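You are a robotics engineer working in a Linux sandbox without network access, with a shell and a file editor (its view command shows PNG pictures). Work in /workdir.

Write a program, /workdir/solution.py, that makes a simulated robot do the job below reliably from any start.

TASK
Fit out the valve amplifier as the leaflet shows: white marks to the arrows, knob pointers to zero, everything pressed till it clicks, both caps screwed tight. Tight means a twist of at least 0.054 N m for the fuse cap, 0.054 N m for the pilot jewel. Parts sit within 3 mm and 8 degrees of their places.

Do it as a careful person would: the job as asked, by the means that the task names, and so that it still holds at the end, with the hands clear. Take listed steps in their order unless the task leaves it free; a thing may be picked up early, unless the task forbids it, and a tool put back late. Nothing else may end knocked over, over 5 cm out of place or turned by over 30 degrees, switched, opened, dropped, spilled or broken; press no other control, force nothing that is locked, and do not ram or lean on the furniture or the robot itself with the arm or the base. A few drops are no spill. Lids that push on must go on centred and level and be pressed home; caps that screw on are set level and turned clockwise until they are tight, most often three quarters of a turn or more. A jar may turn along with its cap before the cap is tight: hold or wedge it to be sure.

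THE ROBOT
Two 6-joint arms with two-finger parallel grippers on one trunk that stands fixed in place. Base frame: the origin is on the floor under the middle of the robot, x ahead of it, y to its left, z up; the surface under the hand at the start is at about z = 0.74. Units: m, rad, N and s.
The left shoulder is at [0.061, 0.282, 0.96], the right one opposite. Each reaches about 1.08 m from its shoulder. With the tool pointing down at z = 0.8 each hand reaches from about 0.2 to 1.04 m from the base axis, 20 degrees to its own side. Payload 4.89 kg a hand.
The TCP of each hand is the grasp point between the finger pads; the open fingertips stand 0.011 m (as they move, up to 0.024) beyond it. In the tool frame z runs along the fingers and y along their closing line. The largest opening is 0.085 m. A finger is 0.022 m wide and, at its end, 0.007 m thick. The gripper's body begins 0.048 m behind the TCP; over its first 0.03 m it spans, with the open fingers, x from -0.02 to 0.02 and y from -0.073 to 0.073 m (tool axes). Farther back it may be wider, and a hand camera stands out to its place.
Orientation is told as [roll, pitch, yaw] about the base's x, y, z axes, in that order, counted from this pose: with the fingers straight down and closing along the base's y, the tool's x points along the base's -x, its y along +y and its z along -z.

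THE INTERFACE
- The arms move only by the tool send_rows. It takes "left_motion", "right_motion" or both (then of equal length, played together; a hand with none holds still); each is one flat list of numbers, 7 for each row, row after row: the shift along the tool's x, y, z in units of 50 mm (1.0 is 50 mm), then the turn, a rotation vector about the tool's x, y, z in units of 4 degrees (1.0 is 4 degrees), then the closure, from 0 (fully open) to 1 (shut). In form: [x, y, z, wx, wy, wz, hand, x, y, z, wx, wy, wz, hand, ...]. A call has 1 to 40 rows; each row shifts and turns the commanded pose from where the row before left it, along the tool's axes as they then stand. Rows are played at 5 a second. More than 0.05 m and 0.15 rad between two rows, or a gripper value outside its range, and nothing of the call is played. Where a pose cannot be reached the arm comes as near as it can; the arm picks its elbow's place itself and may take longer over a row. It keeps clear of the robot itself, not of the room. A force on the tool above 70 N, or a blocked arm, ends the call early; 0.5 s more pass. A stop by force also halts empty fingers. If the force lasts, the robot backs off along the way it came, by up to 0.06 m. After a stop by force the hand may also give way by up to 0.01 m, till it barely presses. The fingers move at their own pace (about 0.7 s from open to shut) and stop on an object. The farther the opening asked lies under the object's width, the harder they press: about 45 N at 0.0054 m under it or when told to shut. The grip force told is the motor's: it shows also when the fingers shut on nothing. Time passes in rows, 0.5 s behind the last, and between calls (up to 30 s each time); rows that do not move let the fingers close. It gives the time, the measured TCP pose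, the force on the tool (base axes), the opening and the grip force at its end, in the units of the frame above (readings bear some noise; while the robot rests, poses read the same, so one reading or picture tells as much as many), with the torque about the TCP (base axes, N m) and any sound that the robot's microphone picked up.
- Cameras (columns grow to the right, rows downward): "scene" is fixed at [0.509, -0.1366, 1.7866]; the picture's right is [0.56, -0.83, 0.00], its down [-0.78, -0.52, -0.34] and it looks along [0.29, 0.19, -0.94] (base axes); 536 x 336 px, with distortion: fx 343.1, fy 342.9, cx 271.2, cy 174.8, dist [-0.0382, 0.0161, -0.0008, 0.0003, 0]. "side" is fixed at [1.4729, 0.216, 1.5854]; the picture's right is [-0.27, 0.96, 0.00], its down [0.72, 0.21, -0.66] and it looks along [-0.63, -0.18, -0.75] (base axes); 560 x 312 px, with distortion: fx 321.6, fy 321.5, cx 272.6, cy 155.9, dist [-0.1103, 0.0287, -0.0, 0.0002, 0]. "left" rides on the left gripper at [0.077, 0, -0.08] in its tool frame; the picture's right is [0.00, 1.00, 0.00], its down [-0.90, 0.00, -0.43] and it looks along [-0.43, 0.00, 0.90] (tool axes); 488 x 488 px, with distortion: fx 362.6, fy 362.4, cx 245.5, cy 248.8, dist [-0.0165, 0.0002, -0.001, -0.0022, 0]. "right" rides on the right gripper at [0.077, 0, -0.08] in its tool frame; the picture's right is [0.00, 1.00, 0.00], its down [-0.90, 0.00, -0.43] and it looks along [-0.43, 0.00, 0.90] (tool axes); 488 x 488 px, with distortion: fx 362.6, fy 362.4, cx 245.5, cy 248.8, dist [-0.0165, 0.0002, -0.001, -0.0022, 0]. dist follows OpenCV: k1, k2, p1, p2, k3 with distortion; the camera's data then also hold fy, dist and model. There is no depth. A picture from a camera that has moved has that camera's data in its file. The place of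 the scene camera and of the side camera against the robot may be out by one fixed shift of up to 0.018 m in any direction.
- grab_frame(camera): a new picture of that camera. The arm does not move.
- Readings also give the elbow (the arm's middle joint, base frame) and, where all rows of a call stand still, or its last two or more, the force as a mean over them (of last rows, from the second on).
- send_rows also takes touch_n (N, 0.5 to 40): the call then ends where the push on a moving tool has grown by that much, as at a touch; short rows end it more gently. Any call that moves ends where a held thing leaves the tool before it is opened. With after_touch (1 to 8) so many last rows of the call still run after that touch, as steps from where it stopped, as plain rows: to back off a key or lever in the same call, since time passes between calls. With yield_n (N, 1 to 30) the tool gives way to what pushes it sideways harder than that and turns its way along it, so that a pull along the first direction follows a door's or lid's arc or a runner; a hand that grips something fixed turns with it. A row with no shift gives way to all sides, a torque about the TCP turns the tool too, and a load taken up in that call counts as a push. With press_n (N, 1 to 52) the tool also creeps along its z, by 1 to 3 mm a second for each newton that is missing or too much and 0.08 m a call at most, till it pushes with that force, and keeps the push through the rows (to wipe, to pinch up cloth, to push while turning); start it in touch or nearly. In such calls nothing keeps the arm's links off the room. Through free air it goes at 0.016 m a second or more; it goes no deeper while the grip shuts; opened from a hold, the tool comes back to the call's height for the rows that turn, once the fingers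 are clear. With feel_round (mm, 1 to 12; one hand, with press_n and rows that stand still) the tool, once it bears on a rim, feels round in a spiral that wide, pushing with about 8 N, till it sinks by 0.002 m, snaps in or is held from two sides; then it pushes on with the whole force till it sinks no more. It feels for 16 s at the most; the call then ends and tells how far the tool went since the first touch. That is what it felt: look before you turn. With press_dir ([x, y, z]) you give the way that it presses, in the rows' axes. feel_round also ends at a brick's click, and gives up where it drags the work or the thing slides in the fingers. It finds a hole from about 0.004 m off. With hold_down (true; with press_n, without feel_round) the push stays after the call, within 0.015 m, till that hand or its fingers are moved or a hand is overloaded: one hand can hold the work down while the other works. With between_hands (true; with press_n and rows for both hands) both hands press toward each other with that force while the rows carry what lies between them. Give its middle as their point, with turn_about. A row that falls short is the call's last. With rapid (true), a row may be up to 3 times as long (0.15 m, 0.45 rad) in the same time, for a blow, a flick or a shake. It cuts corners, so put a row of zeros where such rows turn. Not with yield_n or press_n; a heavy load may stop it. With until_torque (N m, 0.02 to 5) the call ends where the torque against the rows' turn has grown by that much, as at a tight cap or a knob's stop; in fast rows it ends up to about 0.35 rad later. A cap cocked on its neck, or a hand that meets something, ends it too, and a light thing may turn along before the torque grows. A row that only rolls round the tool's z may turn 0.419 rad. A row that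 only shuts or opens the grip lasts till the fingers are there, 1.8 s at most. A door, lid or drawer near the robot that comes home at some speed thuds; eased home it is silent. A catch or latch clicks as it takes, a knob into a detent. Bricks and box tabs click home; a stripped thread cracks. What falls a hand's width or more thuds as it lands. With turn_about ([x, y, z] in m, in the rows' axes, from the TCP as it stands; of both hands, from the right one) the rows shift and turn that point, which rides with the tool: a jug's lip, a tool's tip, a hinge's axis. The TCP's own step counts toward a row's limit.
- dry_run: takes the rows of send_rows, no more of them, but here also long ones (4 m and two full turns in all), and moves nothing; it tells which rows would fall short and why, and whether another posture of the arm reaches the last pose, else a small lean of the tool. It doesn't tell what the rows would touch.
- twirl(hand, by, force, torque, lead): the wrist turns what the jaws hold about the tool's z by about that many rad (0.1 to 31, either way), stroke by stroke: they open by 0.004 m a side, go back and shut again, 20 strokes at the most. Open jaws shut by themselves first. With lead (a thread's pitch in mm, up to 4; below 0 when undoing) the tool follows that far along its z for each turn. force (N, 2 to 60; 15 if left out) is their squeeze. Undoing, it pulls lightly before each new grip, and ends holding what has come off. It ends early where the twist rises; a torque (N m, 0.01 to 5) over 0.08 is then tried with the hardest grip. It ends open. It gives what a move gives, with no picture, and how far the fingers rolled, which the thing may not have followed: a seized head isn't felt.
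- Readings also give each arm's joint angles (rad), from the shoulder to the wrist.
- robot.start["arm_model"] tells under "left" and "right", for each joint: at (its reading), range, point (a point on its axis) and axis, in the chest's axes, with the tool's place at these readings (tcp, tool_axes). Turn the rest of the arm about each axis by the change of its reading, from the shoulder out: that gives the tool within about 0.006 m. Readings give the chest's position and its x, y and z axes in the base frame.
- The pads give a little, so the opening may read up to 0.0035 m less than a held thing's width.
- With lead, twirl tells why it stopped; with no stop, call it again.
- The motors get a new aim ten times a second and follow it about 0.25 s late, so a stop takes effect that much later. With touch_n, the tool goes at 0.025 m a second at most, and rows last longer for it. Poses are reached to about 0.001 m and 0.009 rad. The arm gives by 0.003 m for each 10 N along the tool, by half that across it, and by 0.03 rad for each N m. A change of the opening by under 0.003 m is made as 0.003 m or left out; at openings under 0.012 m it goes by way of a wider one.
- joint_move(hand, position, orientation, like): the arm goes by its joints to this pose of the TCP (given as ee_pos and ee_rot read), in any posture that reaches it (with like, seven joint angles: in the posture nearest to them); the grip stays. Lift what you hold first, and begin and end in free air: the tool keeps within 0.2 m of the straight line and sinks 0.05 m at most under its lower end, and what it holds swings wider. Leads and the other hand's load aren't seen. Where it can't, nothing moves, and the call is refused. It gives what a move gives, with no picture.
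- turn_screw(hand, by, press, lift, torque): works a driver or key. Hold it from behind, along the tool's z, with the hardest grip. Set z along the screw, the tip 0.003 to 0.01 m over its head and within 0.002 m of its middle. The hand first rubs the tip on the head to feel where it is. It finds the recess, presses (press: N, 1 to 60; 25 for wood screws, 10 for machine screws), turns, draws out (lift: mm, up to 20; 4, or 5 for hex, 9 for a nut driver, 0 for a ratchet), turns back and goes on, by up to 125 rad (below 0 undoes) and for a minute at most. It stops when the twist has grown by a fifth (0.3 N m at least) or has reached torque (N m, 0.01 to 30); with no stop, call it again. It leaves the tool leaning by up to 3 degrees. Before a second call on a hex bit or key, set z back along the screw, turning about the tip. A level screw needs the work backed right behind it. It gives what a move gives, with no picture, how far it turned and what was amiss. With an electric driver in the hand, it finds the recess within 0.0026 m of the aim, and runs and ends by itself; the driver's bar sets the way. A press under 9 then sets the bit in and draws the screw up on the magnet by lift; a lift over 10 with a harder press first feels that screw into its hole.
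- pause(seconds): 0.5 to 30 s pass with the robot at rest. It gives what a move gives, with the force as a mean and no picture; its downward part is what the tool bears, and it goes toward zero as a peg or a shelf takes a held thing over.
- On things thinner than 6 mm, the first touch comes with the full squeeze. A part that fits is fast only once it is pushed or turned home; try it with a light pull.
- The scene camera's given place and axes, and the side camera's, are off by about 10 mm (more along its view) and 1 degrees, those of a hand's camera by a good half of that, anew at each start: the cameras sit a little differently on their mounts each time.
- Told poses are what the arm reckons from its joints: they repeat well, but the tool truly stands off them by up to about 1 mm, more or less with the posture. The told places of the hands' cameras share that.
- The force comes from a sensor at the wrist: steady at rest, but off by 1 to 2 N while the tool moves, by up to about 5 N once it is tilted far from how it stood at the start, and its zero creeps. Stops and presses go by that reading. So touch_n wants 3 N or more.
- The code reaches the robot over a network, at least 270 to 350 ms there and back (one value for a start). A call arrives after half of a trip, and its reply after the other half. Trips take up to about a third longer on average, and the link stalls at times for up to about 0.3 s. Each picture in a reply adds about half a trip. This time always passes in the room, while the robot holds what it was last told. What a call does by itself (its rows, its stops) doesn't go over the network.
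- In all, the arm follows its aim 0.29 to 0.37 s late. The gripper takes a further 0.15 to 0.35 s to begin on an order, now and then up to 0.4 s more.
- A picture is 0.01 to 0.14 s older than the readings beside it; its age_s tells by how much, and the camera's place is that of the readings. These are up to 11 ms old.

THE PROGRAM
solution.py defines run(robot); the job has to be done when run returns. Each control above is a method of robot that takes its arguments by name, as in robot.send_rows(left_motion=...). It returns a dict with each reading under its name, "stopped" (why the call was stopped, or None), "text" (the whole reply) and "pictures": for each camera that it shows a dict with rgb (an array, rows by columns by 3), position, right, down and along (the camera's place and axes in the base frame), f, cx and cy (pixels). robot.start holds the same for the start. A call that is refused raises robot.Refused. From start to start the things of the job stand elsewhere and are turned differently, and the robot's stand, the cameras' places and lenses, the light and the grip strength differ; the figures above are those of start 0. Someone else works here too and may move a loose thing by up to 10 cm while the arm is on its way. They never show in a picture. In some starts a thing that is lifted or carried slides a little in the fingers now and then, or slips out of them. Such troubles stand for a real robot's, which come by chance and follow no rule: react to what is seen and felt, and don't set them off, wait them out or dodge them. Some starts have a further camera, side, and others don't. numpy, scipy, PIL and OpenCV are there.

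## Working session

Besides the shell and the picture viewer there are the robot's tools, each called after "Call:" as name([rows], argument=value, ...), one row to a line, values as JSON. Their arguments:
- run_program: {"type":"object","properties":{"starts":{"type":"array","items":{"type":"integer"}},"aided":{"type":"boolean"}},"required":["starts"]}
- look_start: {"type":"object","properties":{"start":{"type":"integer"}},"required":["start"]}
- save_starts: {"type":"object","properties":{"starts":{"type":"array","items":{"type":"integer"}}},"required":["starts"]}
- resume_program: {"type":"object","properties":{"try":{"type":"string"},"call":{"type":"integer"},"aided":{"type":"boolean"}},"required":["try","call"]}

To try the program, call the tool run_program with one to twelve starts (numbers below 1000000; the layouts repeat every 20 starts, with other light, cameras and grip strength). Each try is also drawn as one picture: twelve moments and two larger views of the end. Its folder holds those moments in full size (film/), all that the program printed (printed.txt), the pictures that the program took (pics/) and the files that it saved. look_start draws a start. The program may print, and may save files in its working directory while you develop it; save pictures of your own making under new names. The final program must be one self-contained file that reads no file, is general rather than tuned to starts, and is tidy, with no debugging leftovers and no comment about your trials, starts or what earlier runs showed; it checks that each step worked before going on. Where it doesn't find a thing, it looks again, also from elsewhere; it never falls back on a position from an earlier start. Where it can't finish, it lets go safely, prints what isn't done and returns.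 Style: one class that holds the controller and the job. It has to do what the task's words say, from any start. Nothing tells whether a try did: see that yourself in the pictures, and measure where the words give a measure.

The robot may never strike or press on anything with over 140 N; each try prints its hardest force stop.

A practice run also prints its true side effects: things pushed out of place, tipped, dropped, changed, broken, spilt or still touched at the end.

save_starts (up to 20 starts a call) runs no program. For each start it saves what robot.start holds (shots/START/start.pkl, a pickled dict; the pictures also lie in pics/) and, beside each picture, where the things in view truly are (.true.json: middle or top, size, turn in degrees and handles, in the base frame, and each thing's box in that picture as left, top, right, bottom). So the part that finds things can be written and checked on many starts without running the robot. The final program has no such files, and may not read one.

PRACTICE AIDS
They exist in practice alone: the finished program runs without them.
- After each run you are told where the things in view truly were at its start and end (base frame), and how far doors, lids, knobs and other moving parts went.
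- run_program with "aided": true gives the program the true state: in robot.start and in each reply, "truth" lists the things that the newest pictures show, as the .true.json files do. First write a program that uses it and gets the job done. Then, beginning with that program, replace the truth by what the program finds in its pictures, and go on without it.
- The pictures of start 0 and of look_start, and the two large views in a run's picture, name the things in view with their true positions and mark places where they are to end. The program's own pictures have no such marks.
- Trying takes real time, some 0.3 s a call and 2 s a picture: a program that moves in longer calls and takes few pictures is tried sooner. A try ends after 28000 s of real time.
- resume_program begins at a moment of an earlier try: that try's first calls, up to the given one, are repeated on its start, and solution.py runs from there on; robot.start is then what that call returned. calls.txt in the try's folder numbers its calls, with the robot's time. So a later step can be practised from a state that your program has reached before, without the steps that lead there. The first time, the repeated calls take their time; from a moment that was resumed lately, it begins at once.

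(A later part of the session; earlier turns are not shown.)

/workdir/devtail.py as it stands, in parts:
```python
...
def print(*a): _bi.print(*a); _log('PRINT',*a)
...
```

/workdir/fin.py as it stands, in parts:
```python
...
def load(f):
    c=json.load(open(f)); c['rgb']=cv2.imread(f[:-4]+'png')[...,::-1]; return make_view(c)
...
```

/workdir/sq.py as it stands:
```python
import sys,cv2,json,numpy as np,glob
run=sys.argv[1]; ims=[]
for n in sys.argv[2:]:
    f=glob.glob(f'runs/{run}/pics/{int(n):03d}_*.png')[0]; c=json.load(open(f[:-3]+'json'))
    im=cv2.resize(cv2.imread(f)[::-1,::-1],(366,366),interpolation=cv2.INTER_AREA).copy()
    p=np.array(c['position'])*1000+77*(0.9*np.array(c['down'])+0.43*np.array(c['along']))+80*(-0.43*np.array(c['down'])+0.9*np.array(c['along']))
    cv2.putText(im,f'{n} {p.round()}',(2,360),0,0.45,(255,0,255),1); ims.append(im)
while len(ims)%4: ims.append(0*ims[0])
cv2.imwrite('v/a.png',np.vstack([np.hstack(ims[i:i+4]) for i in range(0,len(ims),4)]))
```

Call:
run_program(starts=[616,617,618,619,604,605,606,607], aided=false)

```text
start 616: the program ran to its end; ended at 1367 s after 659 calls; force stops 0; side effects: none; picture: runs/035_start616/film.png
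truly, at the start (base frame, m): rectifier valve middle [0.925, 0.405, 0.802], turned -75.0 degrees; power valve middle [0.925, 0.265, 0.802], turned -75.0 degrees; power valve middle [0.925, 0.335, 0.802], turned -89.0 degrees; can capacitor middle [0.84, 0.265, 0.787], turned -101.0 degrees; can capacitor middle [0.84, 0.405, 0.787], turned -112.0 degrees; input transformer middle [0.84, 0.335, 0.78], turned -96.0 degrees; preamp valve middle [0.925, -0.225, 0.791], turned -95.0 degrees; preamp valve middle [0.925, -0.295, 0.791], turned -113.0 degrees; preamp valve middle [0.925, -0.365, 0.791], turned -113.0 degrees; valve shield middle [0.84, -0.225, 0.791], turned -90.0 degrees; valve shield middle [0.84, -0.295, 0.791], turned -90.0 degrees; valve shield middle [0.84, -0.365, 0.791], turned -90.0 degrees; pilot bulb middle [0.758, 0.265, 0.763], turned -90.0 degrees; fuse cap middle [0.69, 0.37, 0.762], turned -90.0 degrees; pilot jewel middle [0.69, 0.3, 0.764], turned -90.0 degrees; red pointer knob middle [0.76, -0.365, 0.759], turned -65.0 degrees
truly, at the end (base frame, m): rectifier valve middle [0.917, 0.074, 0.848], turned -90.0 degrees; power valve middle [0.917, -0.051, 0.849], turned -91.0 degrees; power valve middle [0.917, 0.011, 0.848], turned -90.0 degrees; can capacitor middle [0.837, 0.109, 0.833], turned -91.0 degrees; can capacitor middle [0.836, 0.169, 0.834], turned -91.0 degrees; input transformer middle [0.837, -0.131, 0.827], turned -90.0 degrees; preamp valve middle [0.837, 0.049, 0.837], turned -90.0 degrees; preamp valve middle [0.837, -0.011, 0.837], turned -88.0 degrees; preamp valve middle [0.836, -0.071, 0.837], turned -90.0 degrees; valve shield middle [0.837, 0.049, 0.84], turned -90.0 degrees; valve shield middle [0.837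, -0.011, 0.84], turned -90.0 degrees; valve shield middle [0.837, -0.071, 0.84], turned -90.0 degrees; fuse cap middle [0.769, 0.169, 0.821], turned -90.0 degrees; pilot jewel middle [0.769, 0.119, 0.817], turned -88.0 degrees; red pointer knob middle [0.769, 0.059, 0.81], turned -91.0 degrees; cream pointer knob middle [0.769, -0.001, 0.81], turned -90.0 degrees
Setback: the mark of the cream knob points the wrong way.
The amplifier is fitted out.

start 617: the program ran to its end; ended at 1415 s after 682 calls; force stops 0; side effects: none; picture: runs/035_start617/film.png
truly, at the start (base frame, m): mains fuse middle [0.758, 0.335, 0.765], turned -90.0 degrees; rectifier valve middle [0.925, 0.405, 0.802], turned -75.0 degrees; power valve middle [0.925, 0.265, 0.802], turned -75.0 degrees; power valve middle [0.925, 0.335, 0.802], turned -89.0 degrees; can capacitor middle [0.84, 0.265, 0.787], turned -101.0 degrees; can capacitor middle [0.84, 0.405, 0.787], turned -112.0 degrees; input transformer middle [0.84, 0.335, 0.78], turned -96.0 degrees; preamp valve middle [0.925, -0.225, 0.791], turned -95.0 degrees; preamp valve middle [0.925, -0.295, 0.791], turned -113.0 degrees; preamp valve middle [0.925, -0.365, 0.791], turned -113.0 degrees; valve shield middle [0.84, -0.225, 0.791], turned -90.0 degrees; valve shield middle [0.84, -0.295, 0.791], turned -90.0 degrees; valve shield middle [0.84, -0.365, 0.791], turned -90.0 degrees; pilot bulb middle [0.758, 0.265, 0.763], turned -90.0 degrees; fuse cap middle [0.69, 0.37, 0.762], turned -90.0 degrees; pilot jewel middle [0.69, 0.3, 0.764], turned -90.0 degrees
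truly, at the end (base frame, m): rectifier valve middle [0.917, 0.075, 0.848], turned -91.0 degrees; power valve middle [0.917, -0.05, 0.848], turned -90.0 degrees; power valve middle [0.917, 0.012, 0.848], turned -90.0 degrees; can capacitor middle [0.837, 0.11, 0.833], turned -91.0 degrees; can capacitor middle [0.837, 0.17, 0.834], turned -90.0 degrees; input transformer middle [0.837, -0.13, 0.827], turned -92.0 degrees; preamp valve middle [0.837, 0.05, 0.837], turned -89.0 degrees; preamp valve middle [0.837, -0.01, 0.837], turned -89.0 degrees; preamp valve middle [0.838, -0.07, 0.837], turned -90.0 degrees; valve shield middle [0.837, 0.05, 0.84], turned -91.0 degrees; valve shield middle [0.837, -0.01, 0.84], turned -90.0 degrees; valve shield middle [0.837, -0.07, 0.84], turned -90.0 degrees; fuse cap middle [0.769, 0.17, 0.821], turned -90.0 degrees; pilot jewel middle [0.769, 0.12, 0.817], turned -104.0 degrees; red pointer knob middle [0.769, 0.06, 0.81], turned -90.0 degrees; cream pointer knob middle [0.769, 0.0, 0.81], turned -91.0 degrees
Setback: the cream knob is no longer where it was.
The amplifier is fitted out.

start 618: the program ran to its end; ended at 1380 s after 643 calls; force stops 0; side effects: none; picture: runs/035_start618/film.png
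truly, at the start (base frame, m): rectifier valve middle [0.925, 0.405, 0.802], turned -75.0 degrees; power valve middle [0.925, 0.265, 0.802], turned -75.0 degrees; power valve middle [0.925, 0.335, 0.802], turned -89.0 degrees; can capacitor middle [0.84, 0.265, 0.787], turned -101.0 degrees; can capacitor middle [0.84, 0.405, 0.787], turned -112.0 degrees; input transformer middle [0.84, 0.335, 0.78], turned -96.0 degrees; preamp valve middle [0.925, -0.225, 0.791], turned -95.0 degrees; preamp valve middle [0.925, -0.295, 0.791], turned -113.0 degrees; preamp valve middle [0.925, -0.365, 0.791], turned -113.0 degrees; valve shield middle [0.84, -0.225, 0.791], turned -90.0 degrees; valve shield middle [0.84, -0.295, 0.791], turned -90.0 degrees; valve shield middle [0.84, -0.365, 0.791], turned -90.0 degrees; pilot bulb middle [0.758, 0.265, 0.763], turned -90.0 degrees; fuse cap middle [0.69, 0.37, 0.762], turned -90.0 degrees; pilot jewel middle [0.69, 0.3, 0.764], turned -90.0 degrees; red pointer knob middle [0.76, -0.365, 0.759], turned -65.0 degrees
truly, at the end (base frame, m): rectifier valve middle [0.917, 0.075, 0.849], turned -90.0 degrees; power valve middle [0.918, -0.05, 0.849], turned -89.0 degrees; power valve middle [0.917, 0.012, 0.849], turned -90.0 degrees; can capacitor middle [0.837, 0.11, 0.833], turned -91.0 degrees; can capacitor middle [0.837, 0.17, 0.833], turned -90.0 degrees; input transformer middle [0.837, -0.13, 0.827], turned -88.0 degrees; preamp valve middle [0.837, 0.05, 0.837], turned -89.0 degrees; preamp valve middle [0.837, -0.01, 0.837], turned -90.0 degrees; preamp valve middle [0.838, -0.07, 0.837], turned -90.0 degrees; valve shield middle [0.837, 0.05, 0.84], turned -90.0 degrees; valve shield middle [0.837, -0.01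, 0.84], turned -90.0 degrees; valve shield middle [0.837, -0.07, 0.84], turned -91.0 degrees; fuse cap middle [0.769, 0.17, 0.821], turned -90.0 degrees; pilot jewel middle [0.769, 0.12, 0.817], turned -90.0 degrees; red pointer knob middle [0.769, 0.06, 0.81], turned -90.0 degrees; cream pointer knob middle [0.769, 0.0, 0.81], turned -91.0 degrees
Setback: the cream knob is no longer where it was.
The amplifier is fitted out.

start 619: the program ran to its end; ended at 1876 s after 845 calls; force stops 0; side effects: none; picture: runs/035_start619/film.png
truly, at the start (base frame, m): rectifier valve middle [0.925, 0.405, 0.802], turned -75.0 degrees; power valve middle [0.925, 0.265, 0.802], turned -75.0 degrees; power valve middle [0.925, 0.335, 0.802], turned -89.0 degrees; can capacitor middle [0.84, 0.265, 0.787], turned -101.0 degrees; can capacitor middle [0.84, 0.405, 0.787], turned -112.0 degrees; input transformer middle [0.84, 0.335, 0.78], turned -96.0 degrees; preamp valve middle [0.925, -0.225, 0.791], turned -95.0 degrees; preamp valve middle [0.925, -0.295, 0.791], turned -113.0 degrees; preamp valve middle [0.925, -0.365, 0.791], turned -113.0 degrees; valve shield middle [0.84, -0.225, 0.791], turned -90.0 degrees; valve shield middle [0.84, -0.295, 0.791], turned -90.0 degrees; valve shield middle [0.84, -0.365, 0.791], turned -90.0 degrees; pilot bulb middle [0.758, 0.265, 0.763], turned -90.0 degrees; fuse cap middle [0.69, 0.37, 0.762], turned -90.0 degrees; pilot jewel middle [0.69, 0.3, 0.764], turned -90.0 degrees; red pointer knob middle [0.76, -0.365, 0.759], turned -65.0 degrees
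truly, at the end (base frame, m): rectifier valve middle [0.917, 0.075, 0.848], turned -90.0 degrees; power valve middle [0.917, -0.05, 0.848], turned -90.0 degrees; power valve middle [0.917, 0.012, 0.848], turned -90.0 degrees; can capacitor middle [0.837, 0.11, 0.833], turned -91.0 degrees; can capacitor middle [0.838, 0.17, 0.834], turned -92.0 degrees; input transformer middle [0.837, -0.13, 0.827], turned -92.0 degrees; preamp valve middle [0.838, 0.05, 0.837], turned -88.0 degrees; preamp valve middle [0.838, -0.01, 0.837], turned -88.0 degrees; preamp valve middle [0.838, -0.07, 0.837], turned -89.0 degrees; valve shield middle [0.837, 0.05, 0.84], turned -91.0 degrees; valve shield middle [0.837, -0.01, 0.84], turned -90.0 degrees; valve shield middle [0.837, -0.07, 0.84], turned -89.0 degrees; fuse cap middle [0.769, 0.17, 0.821], turned -90.0 degrees; pilot jewel middle [0.769, 0.12, 0.817], turned -90.0 degrees; red pointer knob middle [0.769, 0.06, 0.81], turned -90.0 degrees; cream pointer knob middle [0.769, 0.0, 0.81], turned -90.0 degrees
Setback: the can slipped out of the fingers.
Setback: the fingers met something on their way to the can.
Setback: the fingers met something on their way to the can.
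The amplifier is fitted out.

start 604: the program ran to its end; ended at 1583 s after 741 calls; force stops 0; side effects: none; picture: runs/035_start604/film.png
truly, at the start (base frame, m): mains fuse middle [0.758, 0.335, 0.765], turned -90.0 degrees; rectifier valve middle [0.925, 0.405, 0.802], turned -75.0 degrees; power valve middle [0.925, 0.265, 0.802], turned -75.0 degrees; power valve middle [0.925, 0.335, 0.802], turned -89.0 degrees; can capacitor middle [0.84, 0.265, 0.787], turned -101.0 degrees; can capacitor middle [0.84, 0.405, 0.787], turned -112.0 degrees; input transformer middle [0.84, 0.335, 0.78], turned -96.0 degrees; preamp valve middle [0.925, -0.225, 0.791], turned -95.0 degrees; preamp valve middle [0.925, -0.295, 0.791], turned -113.0 degrees; preamp valve middle [0.925, -0.365, 0.791], turned -113.0 degrees; valve shield middle [0.84, -0.225, 0.791], turned -90.0 degrees; valve shield middle [0.84, -0.295, 0.791], turned -90.0 degrees; valve shield middle [0.84, -0.365, 0.791], turned -90.0 degrees; pilot bulb middle [0.758, 0.265, 0.763], turned -90.0 degrees; fuse cap middle [0.69, 0.37, 0.762], turned -90.0 degrees; pilot jewel middle [0.69, 0.3, 0.764], turned -90.0 degrees
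truly, at the end (base frame, m): rectifier valve middle [0.916, 0.075, 0.848], turned -91.0 degrees; power valve middle [0.917, -0.05, 0.848], turned -90.0 degrees; power valve middle [0.917, 0.012, 0.848], turned -90.0 degrees; can capacitor middle [0.836, 0.11, 0.833], turned -91.0 degrees; can capacitor middle [0.836, 0.17, 0.833], turned -91.0 degrees; input transformer middle [0.837, -0.13, 0.827], turned -89.0 degrees; preamp valve middle [0.837, 0.05, 0.837], turned -88.0 degrees; preamp valve middle [0.837, -0.01, 0.837], turned -89.0 degrees; preamp valve middle [0.837, -0.07, 0.837], turned -88.0 degrees; valve shield middle [0.837, 0.05, 0.84], turned -91.0 degrees; valve shield middle [0.837, -0.01, 0.84], turned -90.0 degrees; valve shield middle [0.837, -0.07, 0.84], turned -90.0 degrees; fuse cap middle [0.768, 0.17, 0.821], turned -90.0 degrees; pilot jewel middle [0.769, 0.12, 0.817], turned -105.0 degrees; red pointer knob middle [0.769, 0.06, 0.81], turned -90.0 degrees; cream pointer knob middle [0.769, 0.0, 0.81], turned -90.0 degrees
Setback: the can slipped out of the fingers.
Setback: the cream knob is no longer where it was.
The amplifier is fitted out.

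start 605: the program ran to its end; ended at 1389 s after 673 calls; force stops 0; side effects: none; picture: runs/035_start605/film.png
truly, at the start (base frame, m): mains fuse middle [0.758, 0.335, 0.765], turned -90.0 degrees; rectifier valve middle [0.925, 0.405, 0.802], turned -75.0 degrees; power valve middle [0.925, 0.265, 0.802], turned -75.0 degrees; power valve middle [0.925, 0.335, 0.802], turned -89.0 degrees; can capacitor middle [0.84, 0.265, 0.787], turned -101.0 degrees; can capacitor middle [0.84, 0.405, 0.787], turned -112.0 degrees; input transformer middle [0.84, 0.335, 0.78], turned -96.0 degrees; preamp valve middle [0.925, -0.225, 0.791], turned -95.0 degrees; preamp valve middle [0.925, -0.295, 0.791], turned -113.0 degrees; preamp valve middle [0.925, -0.365, 0.791], turned -113.0 degrees; valve shield middle [0.84, -0.225, 0.791], turned -90.0 degrees; valve shield middle [0.84, -0.295, 0.791], turned -90.0 degrees; valve shield middle [0.84, -0.365, 0.791], turned -90.0 degrees; pilot bulb middle [0.758, 0.265, 0.763], turned -90.0 degrees; fuse cap middle [0.69, 0.37, 0.762], turned -90.0 degrees; pilot jewel middle [0.69, 0.3, 0.764], turned -90.0 degrees
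truly, at the end (base frame, m): rectifier valve middle [0.916, 0.075, 0.848], turned -90.0 degrees; power valve middle [0.917, -0.05, 0.848], turned -89.0 degrees; power valve middle [0.917, 0.012, 0.848], turned -90.0 degrees; can capacitor middle [0.837, 0.11, 0.834], turned -91.0 degrees; can capacitor middle [0.837, 0.17, 0.834], turned -93.0 degrees; input transformer middle [0.837, -0.13, 0.827], turned -91.0 degrees; preamp valve middle [0.837, 0.05, 0.837], turned -89.0 degrees; preamp valve middle [0.836, -0.01, 0.837], turned -90.0 degrees; preamp valve middle [0.837, -0.07, 0.837], turned -91.0 degrees; valve shield middle [0.837, 0.05, 0.84], turned -91.0 degrees; valve shield middle [0.837, -0.01, 0.84], turned -90.0 degrees; valve shield middle [0.837, -0.07, 0.84], turned -90.0 degrees; fuse cap middle [0.769, 0.17, 0.821], turned -105.0 degrees; pilot jewel middle [0.769, 0.12, 0.817], turned -89.0 degrees; red pointer knob middle [0.769, 0.06, 0.81], turned -90.0 degrees; cream pointer knob middle [0.769, 0.0, 0.81], turned -90.0 degrees
Setback: the jewel is no longer where it was.
The amplifier is fitted out.

start 606: the program ran to its end; ended at 1334 s after 655 calls; force stops 0; side effects: none; picture: runs/035_start606/film.png
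truly, at the start (base frame, m): mains fuse middle [0.758, 0.335, 0.765], turned -90.0 degrees; rectifier valve middle [0.925, 0.405, 0.802], turned -75.0 degrees; power valve middle [0.925, 0.265, 0.802], turned -75.0 degrees; power valve middle [0.925, 0.335, 0.802], turned -89.0 degrees; can capacitor middle [0.84, 0.265, 0.787], turned -101.0 degrees; can capacitor middle [0.84, 0.405, 0.787], turned -112.0 degrees; input transformer middle [0.84, 0.335, 0.78], turned -96.0 degrees; preamp valve middle [0.925, -0.225, 0.791], turned -95.0 degrees; preamp valve middle [0.925, -0.295, 0.791], turned -113.0 degrees; preamp valve middle [0.925, -0.365, 0.791], turned -113.0 degrees; valve shield middle [0.84, -0.225, 0.791], turned -90.0 degrees; valve shield middle [0.84, -0.295, 0.791], turned -90.0 degrees; valve shield middle [0.84, -0.365, 0.791], turned -90.0 degrees; pilot bulb middle [0.758, 0.265, 0.763], turned -90.0 degrees; fuse cap middle [0.69, 0.37, 0.762], turned -90.0 degrees; pilot jewel middle [0.69, 0.3, 0.764], turned -90.0 degrees
truly, at the end (base frame, m): rectifier valve middle [0.917, 0.075, 0.849], turned -90.0 degrees; power valve middle [0.918, -0.05, 0.848], turned -90.0 degrees; power valve middle [0.917, 0.012, 0.848], turned -90.0 degrees; can capacitor middle [0.837, 0.11, 0.833], turned -90.0 degrees; can capacitor middle [0.837, 0.17, 0.833], turned -90.0 degrees; input transformer middle [0.837, -0.13, 0.827], turned -91.0 degrees; preamp valve middle [0.838, 0.05, 0.837], turned -90.0 degrees; preamp valve middle [0.837, -0.01, 0.837], turned -91.0 degrees; preamp valve middle [0.837, -0.07, 0.837], turned -90.0 degrees; valve shield middle [0.837, 0.05, 0.84], turned -90.0 degrees; valve shield middle [0.837, -0.01, 0.84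], turned -90.0 degrees; valve shield middle [0.837, -0.07, 0.84], turned -90.0 degrees; fuse cap middle [0.769, 0.17, 0.821], turned -89.0 degrees; pilot jewel middle [0.769, 0.12, 0.817], turned -90.0 degrees; red pointer knob middle [0.769, 0.06, 0.81], turned -90.0 degrees; cream pointer knob middle [0.769, 0.0, 0.81], turned -91.0 degrees
Setback: the cream knob is no longer where it was.
The amplifier is fitted out.

start 607: the program ran to its end; ended at 1425 s after 652 calls; force stops 0; side effects: none; picture: runs/035_start607/film.png
truly, at the start (base frame, m): mains fuse middle [0.758, 0.335, 0.765], turned -90.0 degrees; rectifier valve middle [0.925, 0.405, 0.802], turned -75.0 degrees; power valve middle [0.925, 0.265, 0.802], turned -75.0 degrees; power valve middle [0.925, 0.335, 0.802], turned -89.0 degrees; can capacitor middle [0.84, 0.265, 0.787], turned -101.0 degrees; can capacitor middle [0.84, 0.405, 0.787], turned -112.0 degrees; input transformer middle [0.84, 0.335, 0.78], turned -96.0 degrees; preamp valve middle [0.925, -0.225, 0.791], turned -95.0 degrees; preamp valve middle [0.925, -0.295, 0.791], turned -113.0 degrees; preamp valve middle [0.925, -0.365, 0.791], turned -113.0 degrees; valve shield middle [0.84, -0.225, 0.791], turned -90.0 degrees; valve shield middle [0.84, -0.295, 0.791], turned -90.0 degrees; valve shield middle [0.84, -0.365, 0.791], turned -90.0 degrees; pilot bulb middle [0.758, 0.265, 0.763], turned -90.0 degrees; fuse cap middle [0.69, 0.37, 0.762], turned -90.0 degrees; pilot jewel middle [0.69, 0.3, 0.764], turned -90.0 degrees
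truly, at the end (base frame, m): rectifier valve middle [0.916, 0.075, 0.848], turned -90.0 degrees; power valve middle [0.917, -0.05, 0.849], turned -90.0 degrees; power valve middle [0.917, 0.012, 0.848], turned -89.0 degrees; can capacitor middle [0.836, 0.11, 0.833], turned -91.0 degrees; can capacitor middle [0.837, 0.17, 0.834], turned -88.0 degrees; input transformer middle [0.837, -0.13, 0.827], turned -88.0 degrees; preamp valve middle [0.837, 0.05, 0.837], turned -90.0 degrees; preamp valve middle [0.837, -0.01, 0.837], turned -90.0 degrees; preamp valve middle [0.837, -0.07, 0.837], turned -89.0 degrees; valve shield middle [0.837, 0.05, 0.84], turned -90.0 degrees; valve shield middle [0.837, -0.01, 0.84], turned -90.0 degrees; valve shield middle [0.837, -0.07, 0.84], turned -91.0 degrees; fuse cap middle [0.769, 0.17, 0.821], turned -91.0 degrees; pilot jewel middle [0.769, 0.12, 0.817], turned -90.0 degrees; red pointer knob middle [0.769, 0.06, 0.81], turned -91.0 degrees; cream pointer knob middle [0.769, 0.0, 0.81], turned -92.0 degrees
Setback: the red knob is no longer where it was.
The amplifier is fitted out.
```

```bash
cd /workdir && OMP_NUM_THREADS=1 python fin.py 035 616 617 618 619 604 605 606 607
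```

```text
616 cream knob 150 (n=102) black knob 149 (n=158)
617 cream knob 150 (n=118) black knob 149 (n=173)
618 cream knob 150 (n=112) black knob 150 (n=138)
619 cream knob 149 (n=121) black knob 149 (n=178)
604 cream knob 149 (n=140) black knob 148 (n=171)
605 cream knob 155 (n=104) black knob 149 (n=135)
606 cream knob 150 (n=156) black knob 149 (n=155)
607 cream knob 149 (n=106) black knob 148 (n=153)
```

View /workdir/v/a.png

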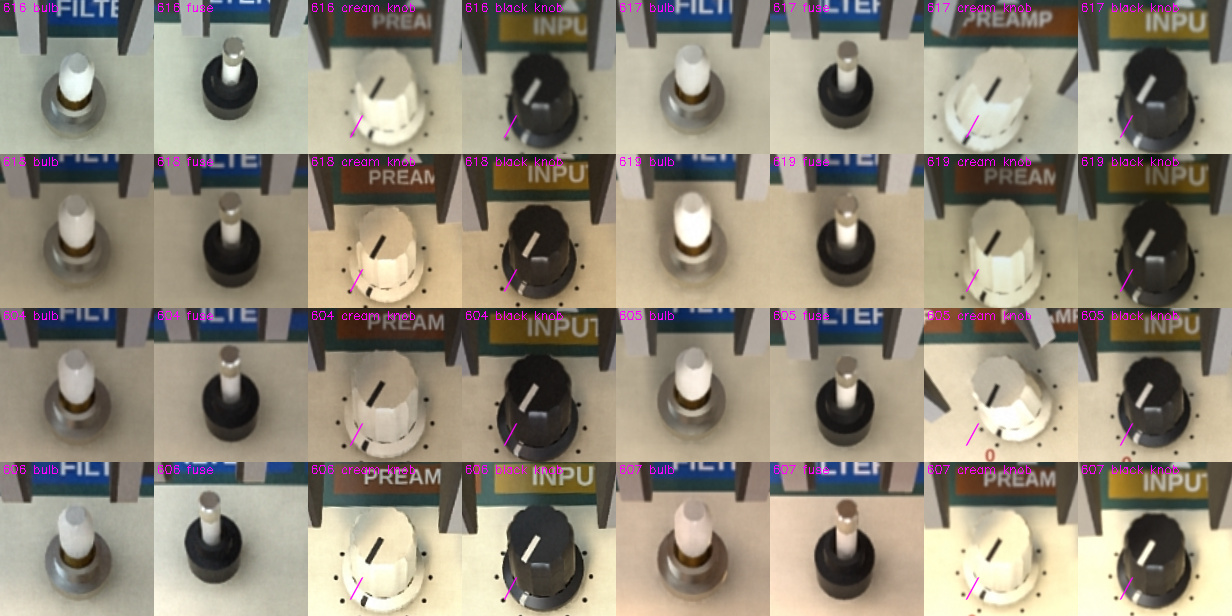

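Call:
run_program(starts=[608,609,610,611], aided=false)

```text
start 608: the program ran to its end; ended at 1583 s after 766 calls; force stops 0; side effects: none; picture: runs/036_start608/film.png
truly, at the start (base frame, m): mains fuse middle [0.758, 0.335, 0.765], turned -90.0 degrees; rectifier valve middle [0.925, 0.405, 0.802], turned -75.0 degrees; power valve middle [0.925, 0.265, 0.802], turned -75.0 degrees; power valve middle [0.925, 0.335, 0.802], turned -89.0 degrees; can capacitor middle [0.84, 0.265, 0.787], turned -101.0 degrees; can capacitor middle [0.84, 0.405, 0.787], turned -112.0 degrees; input transformer middle [0.84, 0.335, 0.78], turned -96.0 degrees; preamp valve middle [0.925, -0.225, 0.791], turned -95.0 degrees; preamp valve middle [0.925, -0.295, 0.791], turned -113.0 degrees; preamp valve middle [0.925, -0.365, 0.791], turned -113.0 degrees; valve shield middle [0.84, -0.225, 0.791], turned -90.0 degrees; valve shield middle [0.84, -0.295, 0.791], turned -90.0 degrees; valve shield middle [0.84, -0.365, 0.791], turned -90.0 degrees; pilot bulb middle [0.758, 0.265, 0.763], turned -90.0 degrees; fuse cap middle [0.69, 0.37, 0.762], turned -90.0 degrees; pilot jewel middle [0.69, 0.3, 0.764], turned -90.0 degrees
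truly, at the end (base frame, m): rectifier valve middle [0.914, 0.084, 0.848], turned -91.0 degrees; power valve middle [0.914, -0.041, 0.848], turned -90.0 degrees; power valve middle [0.915, 0.021, 0.848], turned -91.0 degrees; can capacitor middle [0.835, 0.119, 0.833], turned -91.0 degrees; can capacitor middle [0.835, 0.179, 0.833], turned -90.0 degrees; input transformer middle [0.833, -0.121, 0.827], turned -90.0 degrees; preamp valve middle [0.835, 0.059, 0.837], turned -87.0 degrees; preamp valve middle [0.835, -0.001, 0.837], turned -89.0 degrees; preamp valve middle [0.834, -0.061, 0.837], turned -88.0 degrees; valve shield middle [0.835, 0.059, 0.84], turned -90.0 degrees; valve shield middle [0.834, -0.001, 0.84], turned -90.0 degrees; valve shield middle [0.834, -0.061, 0.84], turned -91.0 degrees; fuse cap middle [0.768, 0.18, 0.821], turned -90.0 degrees; pilot jewel middle [0.767, 0.13, 0.817], turned -90.0 degrees; red pointer knob middle [0.767, 0.07, 0.81], turned -90.0 degrees; cream pointer knob middle [0.766, 0.01, 0.81], turned -90.0 degrees
Setback: the can slipped out of the fingers.
The amplifier is fitted out.

start 609: the program ran to its end; ended at 1242 s after 596 calls; force stops 0; side effects: none; picture: runs/036_start609/film.png
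truly, at the start (base frame, m): mains fuse middle [0.758, 0.335, 0.765], turned -90.0 degrees; rectifier valve middle [0.925, 0.405, 0.802], turned -75.0 degrees; power valve middle [0.925, 0.265, 0.802], turned -75.0 degrees; power valve middle [0.925, 0.335, 0.802], turned -89.0 degrees; can capacitor middle [0.84, 0.265, 0.787], turned -101.0 degrees; can capacitor middle [0.84, 0.405, 0.787], turned -112.0 degrees; input transformer middle [0.84, 0.335, 0.78], turned -96.0 degrees; preamp valve middle [0.925, -0.225, 0.791], turned -95.0 degrees; preamp valve middle [0.925, -0.295, 0.791], turned -113.0 degrees; preamp valve middle [0.925, -0.365, 0.791], turned -113.0 degrees; valve shield middle [0.84, -0.225, 0.791], turned -90.0 degrees; valve shield middle [0.84, -0.295, 0.791], turned -90.0 degrees; valve shield middle [0.84, -0.365, 0.791], turned -90.0 degrees; pilot bulb middle [0.758, 0.265, 0.763], turned -90.0 degrees; fuse cap middle [0.69, 0.37, 0.762], turned -90.0 degrees; pilot jewel middle [0.69, 0.3, 0.764], turned -90.0 degrees
truly, at the end (base frame, m): rectifier valve middle [0.917, 0.075, 0.848], turned -90.0 degrees; power valve middle [0.917, -0.05, 0.848], turned -92.0 degrees; power valve middle [0.917, 0.012, 0.848], turned -90.0 degrees; can capacitor middle [0.837, 0.11, 0.833], turned -90.0 degrees; can capacitor middle [0.837, 0.17, 0.833], turned -91.0 degrees; input transformer middle [0.837, -0.13, 0.827], turned -90.0 degrees; preamp valve middle [0.837, 0.05, 0.837], turned -89.0 degrees; preamp valve middle [0.838, -0.01, 0.837], turned -89.0 degrees; preamp valve middle [0.837, -0.07, 0.837], turned -88.0 degrees; valve shield middle [0.837, 0.05, 0.84], turned -91.0 degrees; valve shield middle [0.837, -0.01, 0.84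], turned -90.0 degrees; valve shield middle [0.837, -0.07, 0.84], turned -90.0 degrees; pilot bulb middle [0.769, 0.12, 0.812], turned -90.0 degrees; fuse cap middle [0.769, 0.17, 0.821], turned -90.0 degrees; pilot jewel middle [0.769, 0.12, 0.817], turned -90.0 degrees; red pointer knob middle [0.769, 0.06, 0.81], turned -91.0 degrees
The amplifier is fitted out.

start 610: the program ran to its end; ended at 1257 s after 606 calls; force stops 0; side effects: none; picture: runs/036_start610/film.png
truly, at the start (base frame, m): rectifier valve middle [0.925, 0.405, 0.802], turned -75.0 degrees; power valve middle [0.925, 0.265, 0.802], turned -75.0 degrees; power valve middle [0.925, 0.335, 0.802], turned -89.0 degrees; can capacitor middle [0.84, 0.265, 0.787], turned -101.0 degrees; can capacitor middle [0.84, 0.405, 0.787], turned -112.0 degrees; input transformer middle [0.84, 0.335, 0.78], turned -96.0 degrees; preamp valve middle [0.925, -0.225, 0.791], turned -95.0 degrees; preamp valve middle [0.925, -0.295, 0.791], turned -113.0 degrees; preamp valve middle [0.925, -0.365, 0.791], turned -113.0 degrees; valve shield middle [0.84, -0.225, 0.791], turned -90.0 degrees; valve shield middle [0.84, -0.295, 0.791], turned -90.0 degrees; valve shield middle [0.84, -0.365, 0.791], turned -90.0 degrees; pilot bulb middle [0.758, 0.265, 0.763], turned -90.0 degrees; fuse cap middle [0.69, 0.37, 0.762], turned -90.0 degrees; pilot jewel middle [0.69, 0.3, 0.764], turned -90.0 degrees; red pointer knob middle [0.76, -0.365, 0.759], turned -65.0 degrees
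truly, at the end (base frame, m): rectifier valve middle [0.917, 0.075, 0.849], turned -91.0 degrees; power valve middle [0.916, -0.05, 0.848], turned -91.0 degrees; power valve middle [0.917, 0.012, 0.848], turned -90.0 degrees; can capacitor middle [0.837, 0.11, 0.833], turned -91.0 degrees; can capacitor middle [0.837, 0.17, 0.833], turned -92.0 degrees; input transformer middle [0.837, -0.13, 0.827], turned -92.0 degrees; preamp valve middle [0.837, 0.05, 0.837], turned -89.0 degrees; preamp valve middle [0.837, -0.01, 0.837], turned -90.0 degrees; preamp valve middle [0.837, -0.07, 0.837], turned -89.0 degrees; valve shield middle [0.837, 0.05, 0.84], turned -90.0 degrees; valve shield middle [0.837, -0.01, 0.84], turned -90.0 degrees; valve shield middle [0.837, -0.07, 0.84], turned -91.0 degrees; fuse cap middle [0.769, 0.17, 0.821], turned -91.0 degrees; pilot jewel middle [0.769, 0.12, 0.817], turned -90.0 degrees; red pointer knob middle [0.769, 0.06, 0.81], turned -91.0 degrees; cream pointer knob middle [0.769, 0.0, 0.81], turned -91.0 degrees
The amplifier is fitted out.

start 611: the program ran to its end; ended at 1364 s after 691 calls; force stops 0; side effects: none; picture: runs/036_start611/film.png
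truly, at the start (base frame, m): mains fuse middle [0.758, 0.335, 0.765], turned -90.0 degrees; rectifier valve middle [0.925, 0.405, 0.802], turned -75.0 degrees; power valve middle [0.925, 0.265, 0.802], turned -75.0 degrees; power valve middle [0.925, 0.335, 0.802], turned -89.0 degrees; can capacitor middle [0.84, 0.265, 0.787], turned -101.0 degrees; can capacitor middle [0.84, 0.405, 0.787], turned -112.0 degrees; input transformer middle [0.84, 0.335, 0.78], turned -96.0 degrees; preamp valve middle [0.925, -0.225, 0.791], turned -95.0 degrees; preamp valve middle [0.925, -0.295, 0.791], turned -113.0 degrees; preamp valve middle [0.925, -0.365, 0.791], turned -113.0 degrees; valve shield middle [0.84, -0.225, 0.791], turned -90.0 degrees; valve shield middle [0.84, -0.295, 0.791], turned -90.0 degrees; valve shield middle [0.84, -0.365, 0.791], turned -90.0 degrees; pilot bulb middle [0.758, 0.265, 0.763], turned -90.0 degrees; fuse cap middle [0.69, 0.37, 0.762], turned -90.0 degrees; pilot jewel middle [0.69, 0.3, 0.764], turned -90.0 degrees
truly, at the end (base frame, m): rectifier valve middle [0.918, 0.075, 0.849], turned -90.0 degrees; power valve middle [0.917, -0.05, 0.848], turned -90.0 degrees; power valve middle [0.917, 0.012, 0.849], turned -90.0 degrees; can capacitor middle [0.838, 0.11, 0.834], turned -90.0 degrees; can capacitor middle [0.837, 0.17, 0.834], turned -90.0 degrees; input transformer middle [0.837, -0.13, 0.827], turned -91.0 degrees; preamp valve middle [0.838, 0.05, 0.837], turned -89.0 degrees; preamp valve middle [0.837, -0.01, 0.837], turned -88.0 degrees; preamp valve middle [0.837, -0.07, 0.837], turned -87.0 degrees; valve shield middle [0.772, -0.184, 0.767], turned 89.0 degrees; valve shield middle [0.84, -0.295, 0.791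], turned -90.0 degrees; valve shield middle [0.84, -0.365, 0.791], turned -90.0 degrees; pilot bulb middle [0.758, 0.265, 0.763], turned -90.0 degrees; fuse cap middle [0.69, 0.37, 0.762], turned -90.0 degrees; pilot jewel middle [0.69, 0.3, 0.764], turned -90.0 degrees; red pointer knob middle [0.76, -0.365, 0.759], turned -65.0 degrees
Setback: the shield slipped out of the fingers.
Setback: the fingers met something on their way to the shield.
Setback: the fingers did not close on the shield.
Setback: the fingers met something on their way to the shield.
Setback: the fingers met something on their way to the shield.
Setback: the fingers met something on their way to the shield.
Setback: the fingers met something on their way to the shield.
Setback: the fingers met something on their way to the shield.
Stopped: too many setbacks. Not fitted: shield, shield, shield, bulb, fuse, jewel, fuse cap, red knob, cream knob, cream knob, black knob
```

```bash
cd /workdir; cat > tcps.py <<'E'
import sys,json,glob,numpy as np
out=[]
for f in sorted(glob.glob(f'runs/{sys.argv[1]}/pics/*_[lr]*.json'),key=lambda f:int(f.split('/')[-1].split('_')[0])):
    n=int(f.split('/')[-1].split('_')[0]); c=json.load(open(f))
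    if int(sys.argv[2])<=n<=int(sys.argv[3]):
        p=np.array(c['position'])*1000+77*(0.9*np.array(c['down'])+0.43*np.array(c['along']))+80*(-0.43*np.array(c['down'])+0.9*np.array(c['along']))
        out.append(f"{n}:{p[0]:.0f},{p[1]:.0f},{p[2]:.0f}")
print(*out)
E
python tcps.py 036_start611 370 480; python tcps.py 036_start608 190 300
```

```text
371:689,-308,931 373:791,-354,970 376:843,-354,971 379:765,-309,971 381:792,-264,970 383:843,-264,970 386:720,-182,856 388:767,-190,870 390:776,-189,870 392:762,-182,870 395:766,-174,869 397:775,-174,870 399:699,-228,848 401:745,-236,862 403:754,-236,862 405:741,-228,862 407:745,-220,861 409:755,-220,862 430:700,21,924 432:779,-10,953 434:814,-10,953 436:762,21,954 438:779,51,954 440:774,51,953 442:699,-79,931 445:801,-124,970 448:854,-123,971 450:775,-79,971 455:800,-34,971 457:803,-34,970 459:720,-185,855 461:766,-193,868 464:775,-192,867 466:762,-185,867 468:767,-176,867 470:775,-177,867
197:915,75,895 206:915,75,931 211:837,335,843 215:838,336,808 221:835,-130,874 229:835,-130,888 235:837,265,854 238:838,265,819 247:834,110,886 257:835,110,886 260:835,110,886 263:834,112,883 276:834,111,887 279:834,111,888 282:835,110,889 295:834,111,885
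```

```bash
cd /workdir && python sq.py 036_start611 386 390 395 459 464 470 && cp v/a.png v/b.png && python sq.py 036_start608 238 247 257 263 276 282 295 && python - <<'E'
import cv2,numpy as np
a,b=cv2.imread('v/a.png'),cv2.imread('v/b.png'); cv2.imwrite('v/a.png',cv2.resize(np.vstack([b,a]),None,fx=.85,fy=.85,interpolation=cv2.INTER_AREA))
E
python tcps.py 036_start608 296 345
```

```text
303:699,20,921 307:777,-10,951 309:812,-10,951 311:760,20,951 313:777,50,951 316:813,51,951 320:697,131,930 322:798,85,969 324:850,85,970 326:772,131,970 328:798,175,969 330:850,175,969 334:697,-69,930 336:799,-114,971 338:851,-115,971 341:773,-69,970 343:799,-23,970 345:801,-23,970
```

View /workdir/v/a.png

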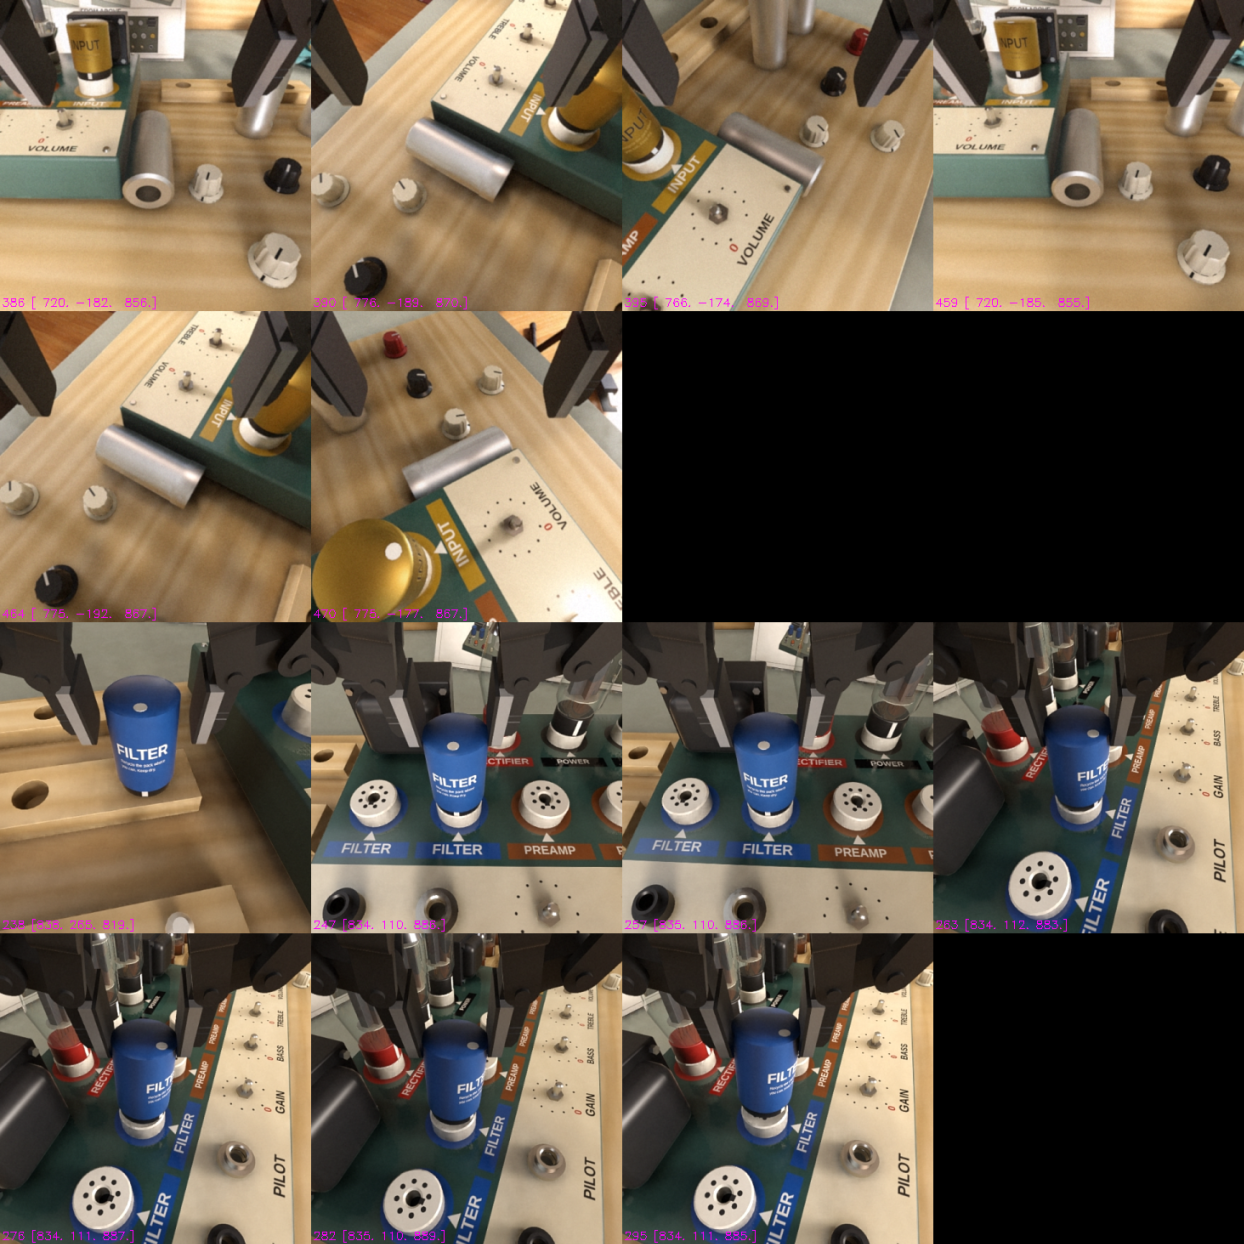

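```bash
cd /workdir && for r in 029_start513 035_start619 035_start604; do echo $r; python tcps.py $r 205 330 | cut -c1-420; done; cat inject3.py | head -40; cat ed.py
```

```text
029_start513
208:917,13,931 211:917,11,887 217:918,11,907 224:918,12,932 231:924,406,885 234:925,406,829 244:917,75,896 253:917,75,931 260:840,336,843 263:840,337,809 270:837,-129,874 279:837,-130,888 284:839,266,856 288:840,267,820 297:700,22,923 299:779,-9,952 301:814,-9,951 303:761,21,952 305:779,52,952 309:814,51,951 312:689,350,929 315:791,305,968 317:843,305,967 319:764,350,968 321:791,396,967 324:842,395,969 328:795,269,88
035_start619
208:838,335,843 212:840,334,808 220:836,-131,874 229:837,-131,887 235:839,264,855 238:839,264,821 246:836,109,887 253:836,109,901 259:839,404,855 262:840,403,820 273:699,19,922 276:779,-12,951 278:814,-12,950 281:761,20,951 283:778,50,951 285:813,49,951 289:689,350,928 292:790,305,969 294:843,305,968 296:764,350,969 298:790,396,968 300:842,395,969 303:699,120,928 305:800,76,968 307:852,75,968 309:774,121,968 311:800,
035_start604
205:840,334,807 212:837,-131,873 220:838,-131,888 226:839,263,856 230:839,264,819 241:700,19,922 243:779,-11,951 245:814,-12,951 247:761,19,951 249:779,49,951 251:814,49,952 255:699,120,929 257:800,75,969 259:853,75,969 261:774,120,969 263:800,165,969 265:853,165,969 268:786,129,921 270:832,122,934 272:842,121,934 274:828,129,934 276:832,137,934 278:842,137,934 289:838,264,841 301:789,263,881 303:835,254,894 305:844,

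# ---- dev: let go of chosen parts on their way
_ARMED=[None]
def _seed(F): return int(abs(np.sum(F.robot.start['pictures']['scene']['rgb'],dtype=np.int64)))
_play=Fitter.play
def _play2(self,rows,**o):
    if _ARMED[0] is not None and self.held and not o:
        c=np.cumsum([50*np.linalg.norm(r[:3]) for r in rows])
        if c[-1]<_ARMED[0]: _ARMED[0]-=c[-1]
        else:
            k=int(np.argmax(c>=_ARMED[0])); _ARMED[0]=None; _log('INJECT',k,len(rows))
            rows=list(rows[:k+4]); rows+=[np.zeros(6)]*(k+7-len(rows)); op=1-(self.held.width+7)/85
            motion=[float(v) for i,row in enumerate(rows) for v in (*row,op if k<=i else 1.0)]
            self.robot.send_rows(**{f'{self.hand}_motion':motion})
            r=self.robot.send_rows(**{f'{self.hand}_motion':[0.]*6+[1.]}); self.note(r); return r['stopped']
    return _play(self,rows,**o)
Fitter.play=_play2
_persist=Fitter.persist; _RNG=[]
def _persist2(F,step):
    if step[0] not in('bulb','fuse'): return
    if not _RNG: _RNG.append(np.random.default_rng(_seed(F)))
    _ARMED[0]=_RNG[0].uniform(30,85)
    return _persist(F,step)
Fitter.persist=_persist2
def sub(f,a,b,n=1):
    f=f if '.' in f else [p for p in __import__('glob').glob('src/*.py') if p[4]==f][0]
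    s=open(f).read(); assert s.count(a)>=1,(f,a); open(f,'w').write(s.replace(a,b) if n==0 else s.replace(a,b,n))
def between(f,a,b,new):
    f=f if '.' in f else [p for p in __import__('glob').glob('src/*.py') if p[4]==f][0]
    s=open(f).read(); i=s.index(a); j=s.index(b,i); open(f,'w').write(s[:i]+new+s[j:])
```

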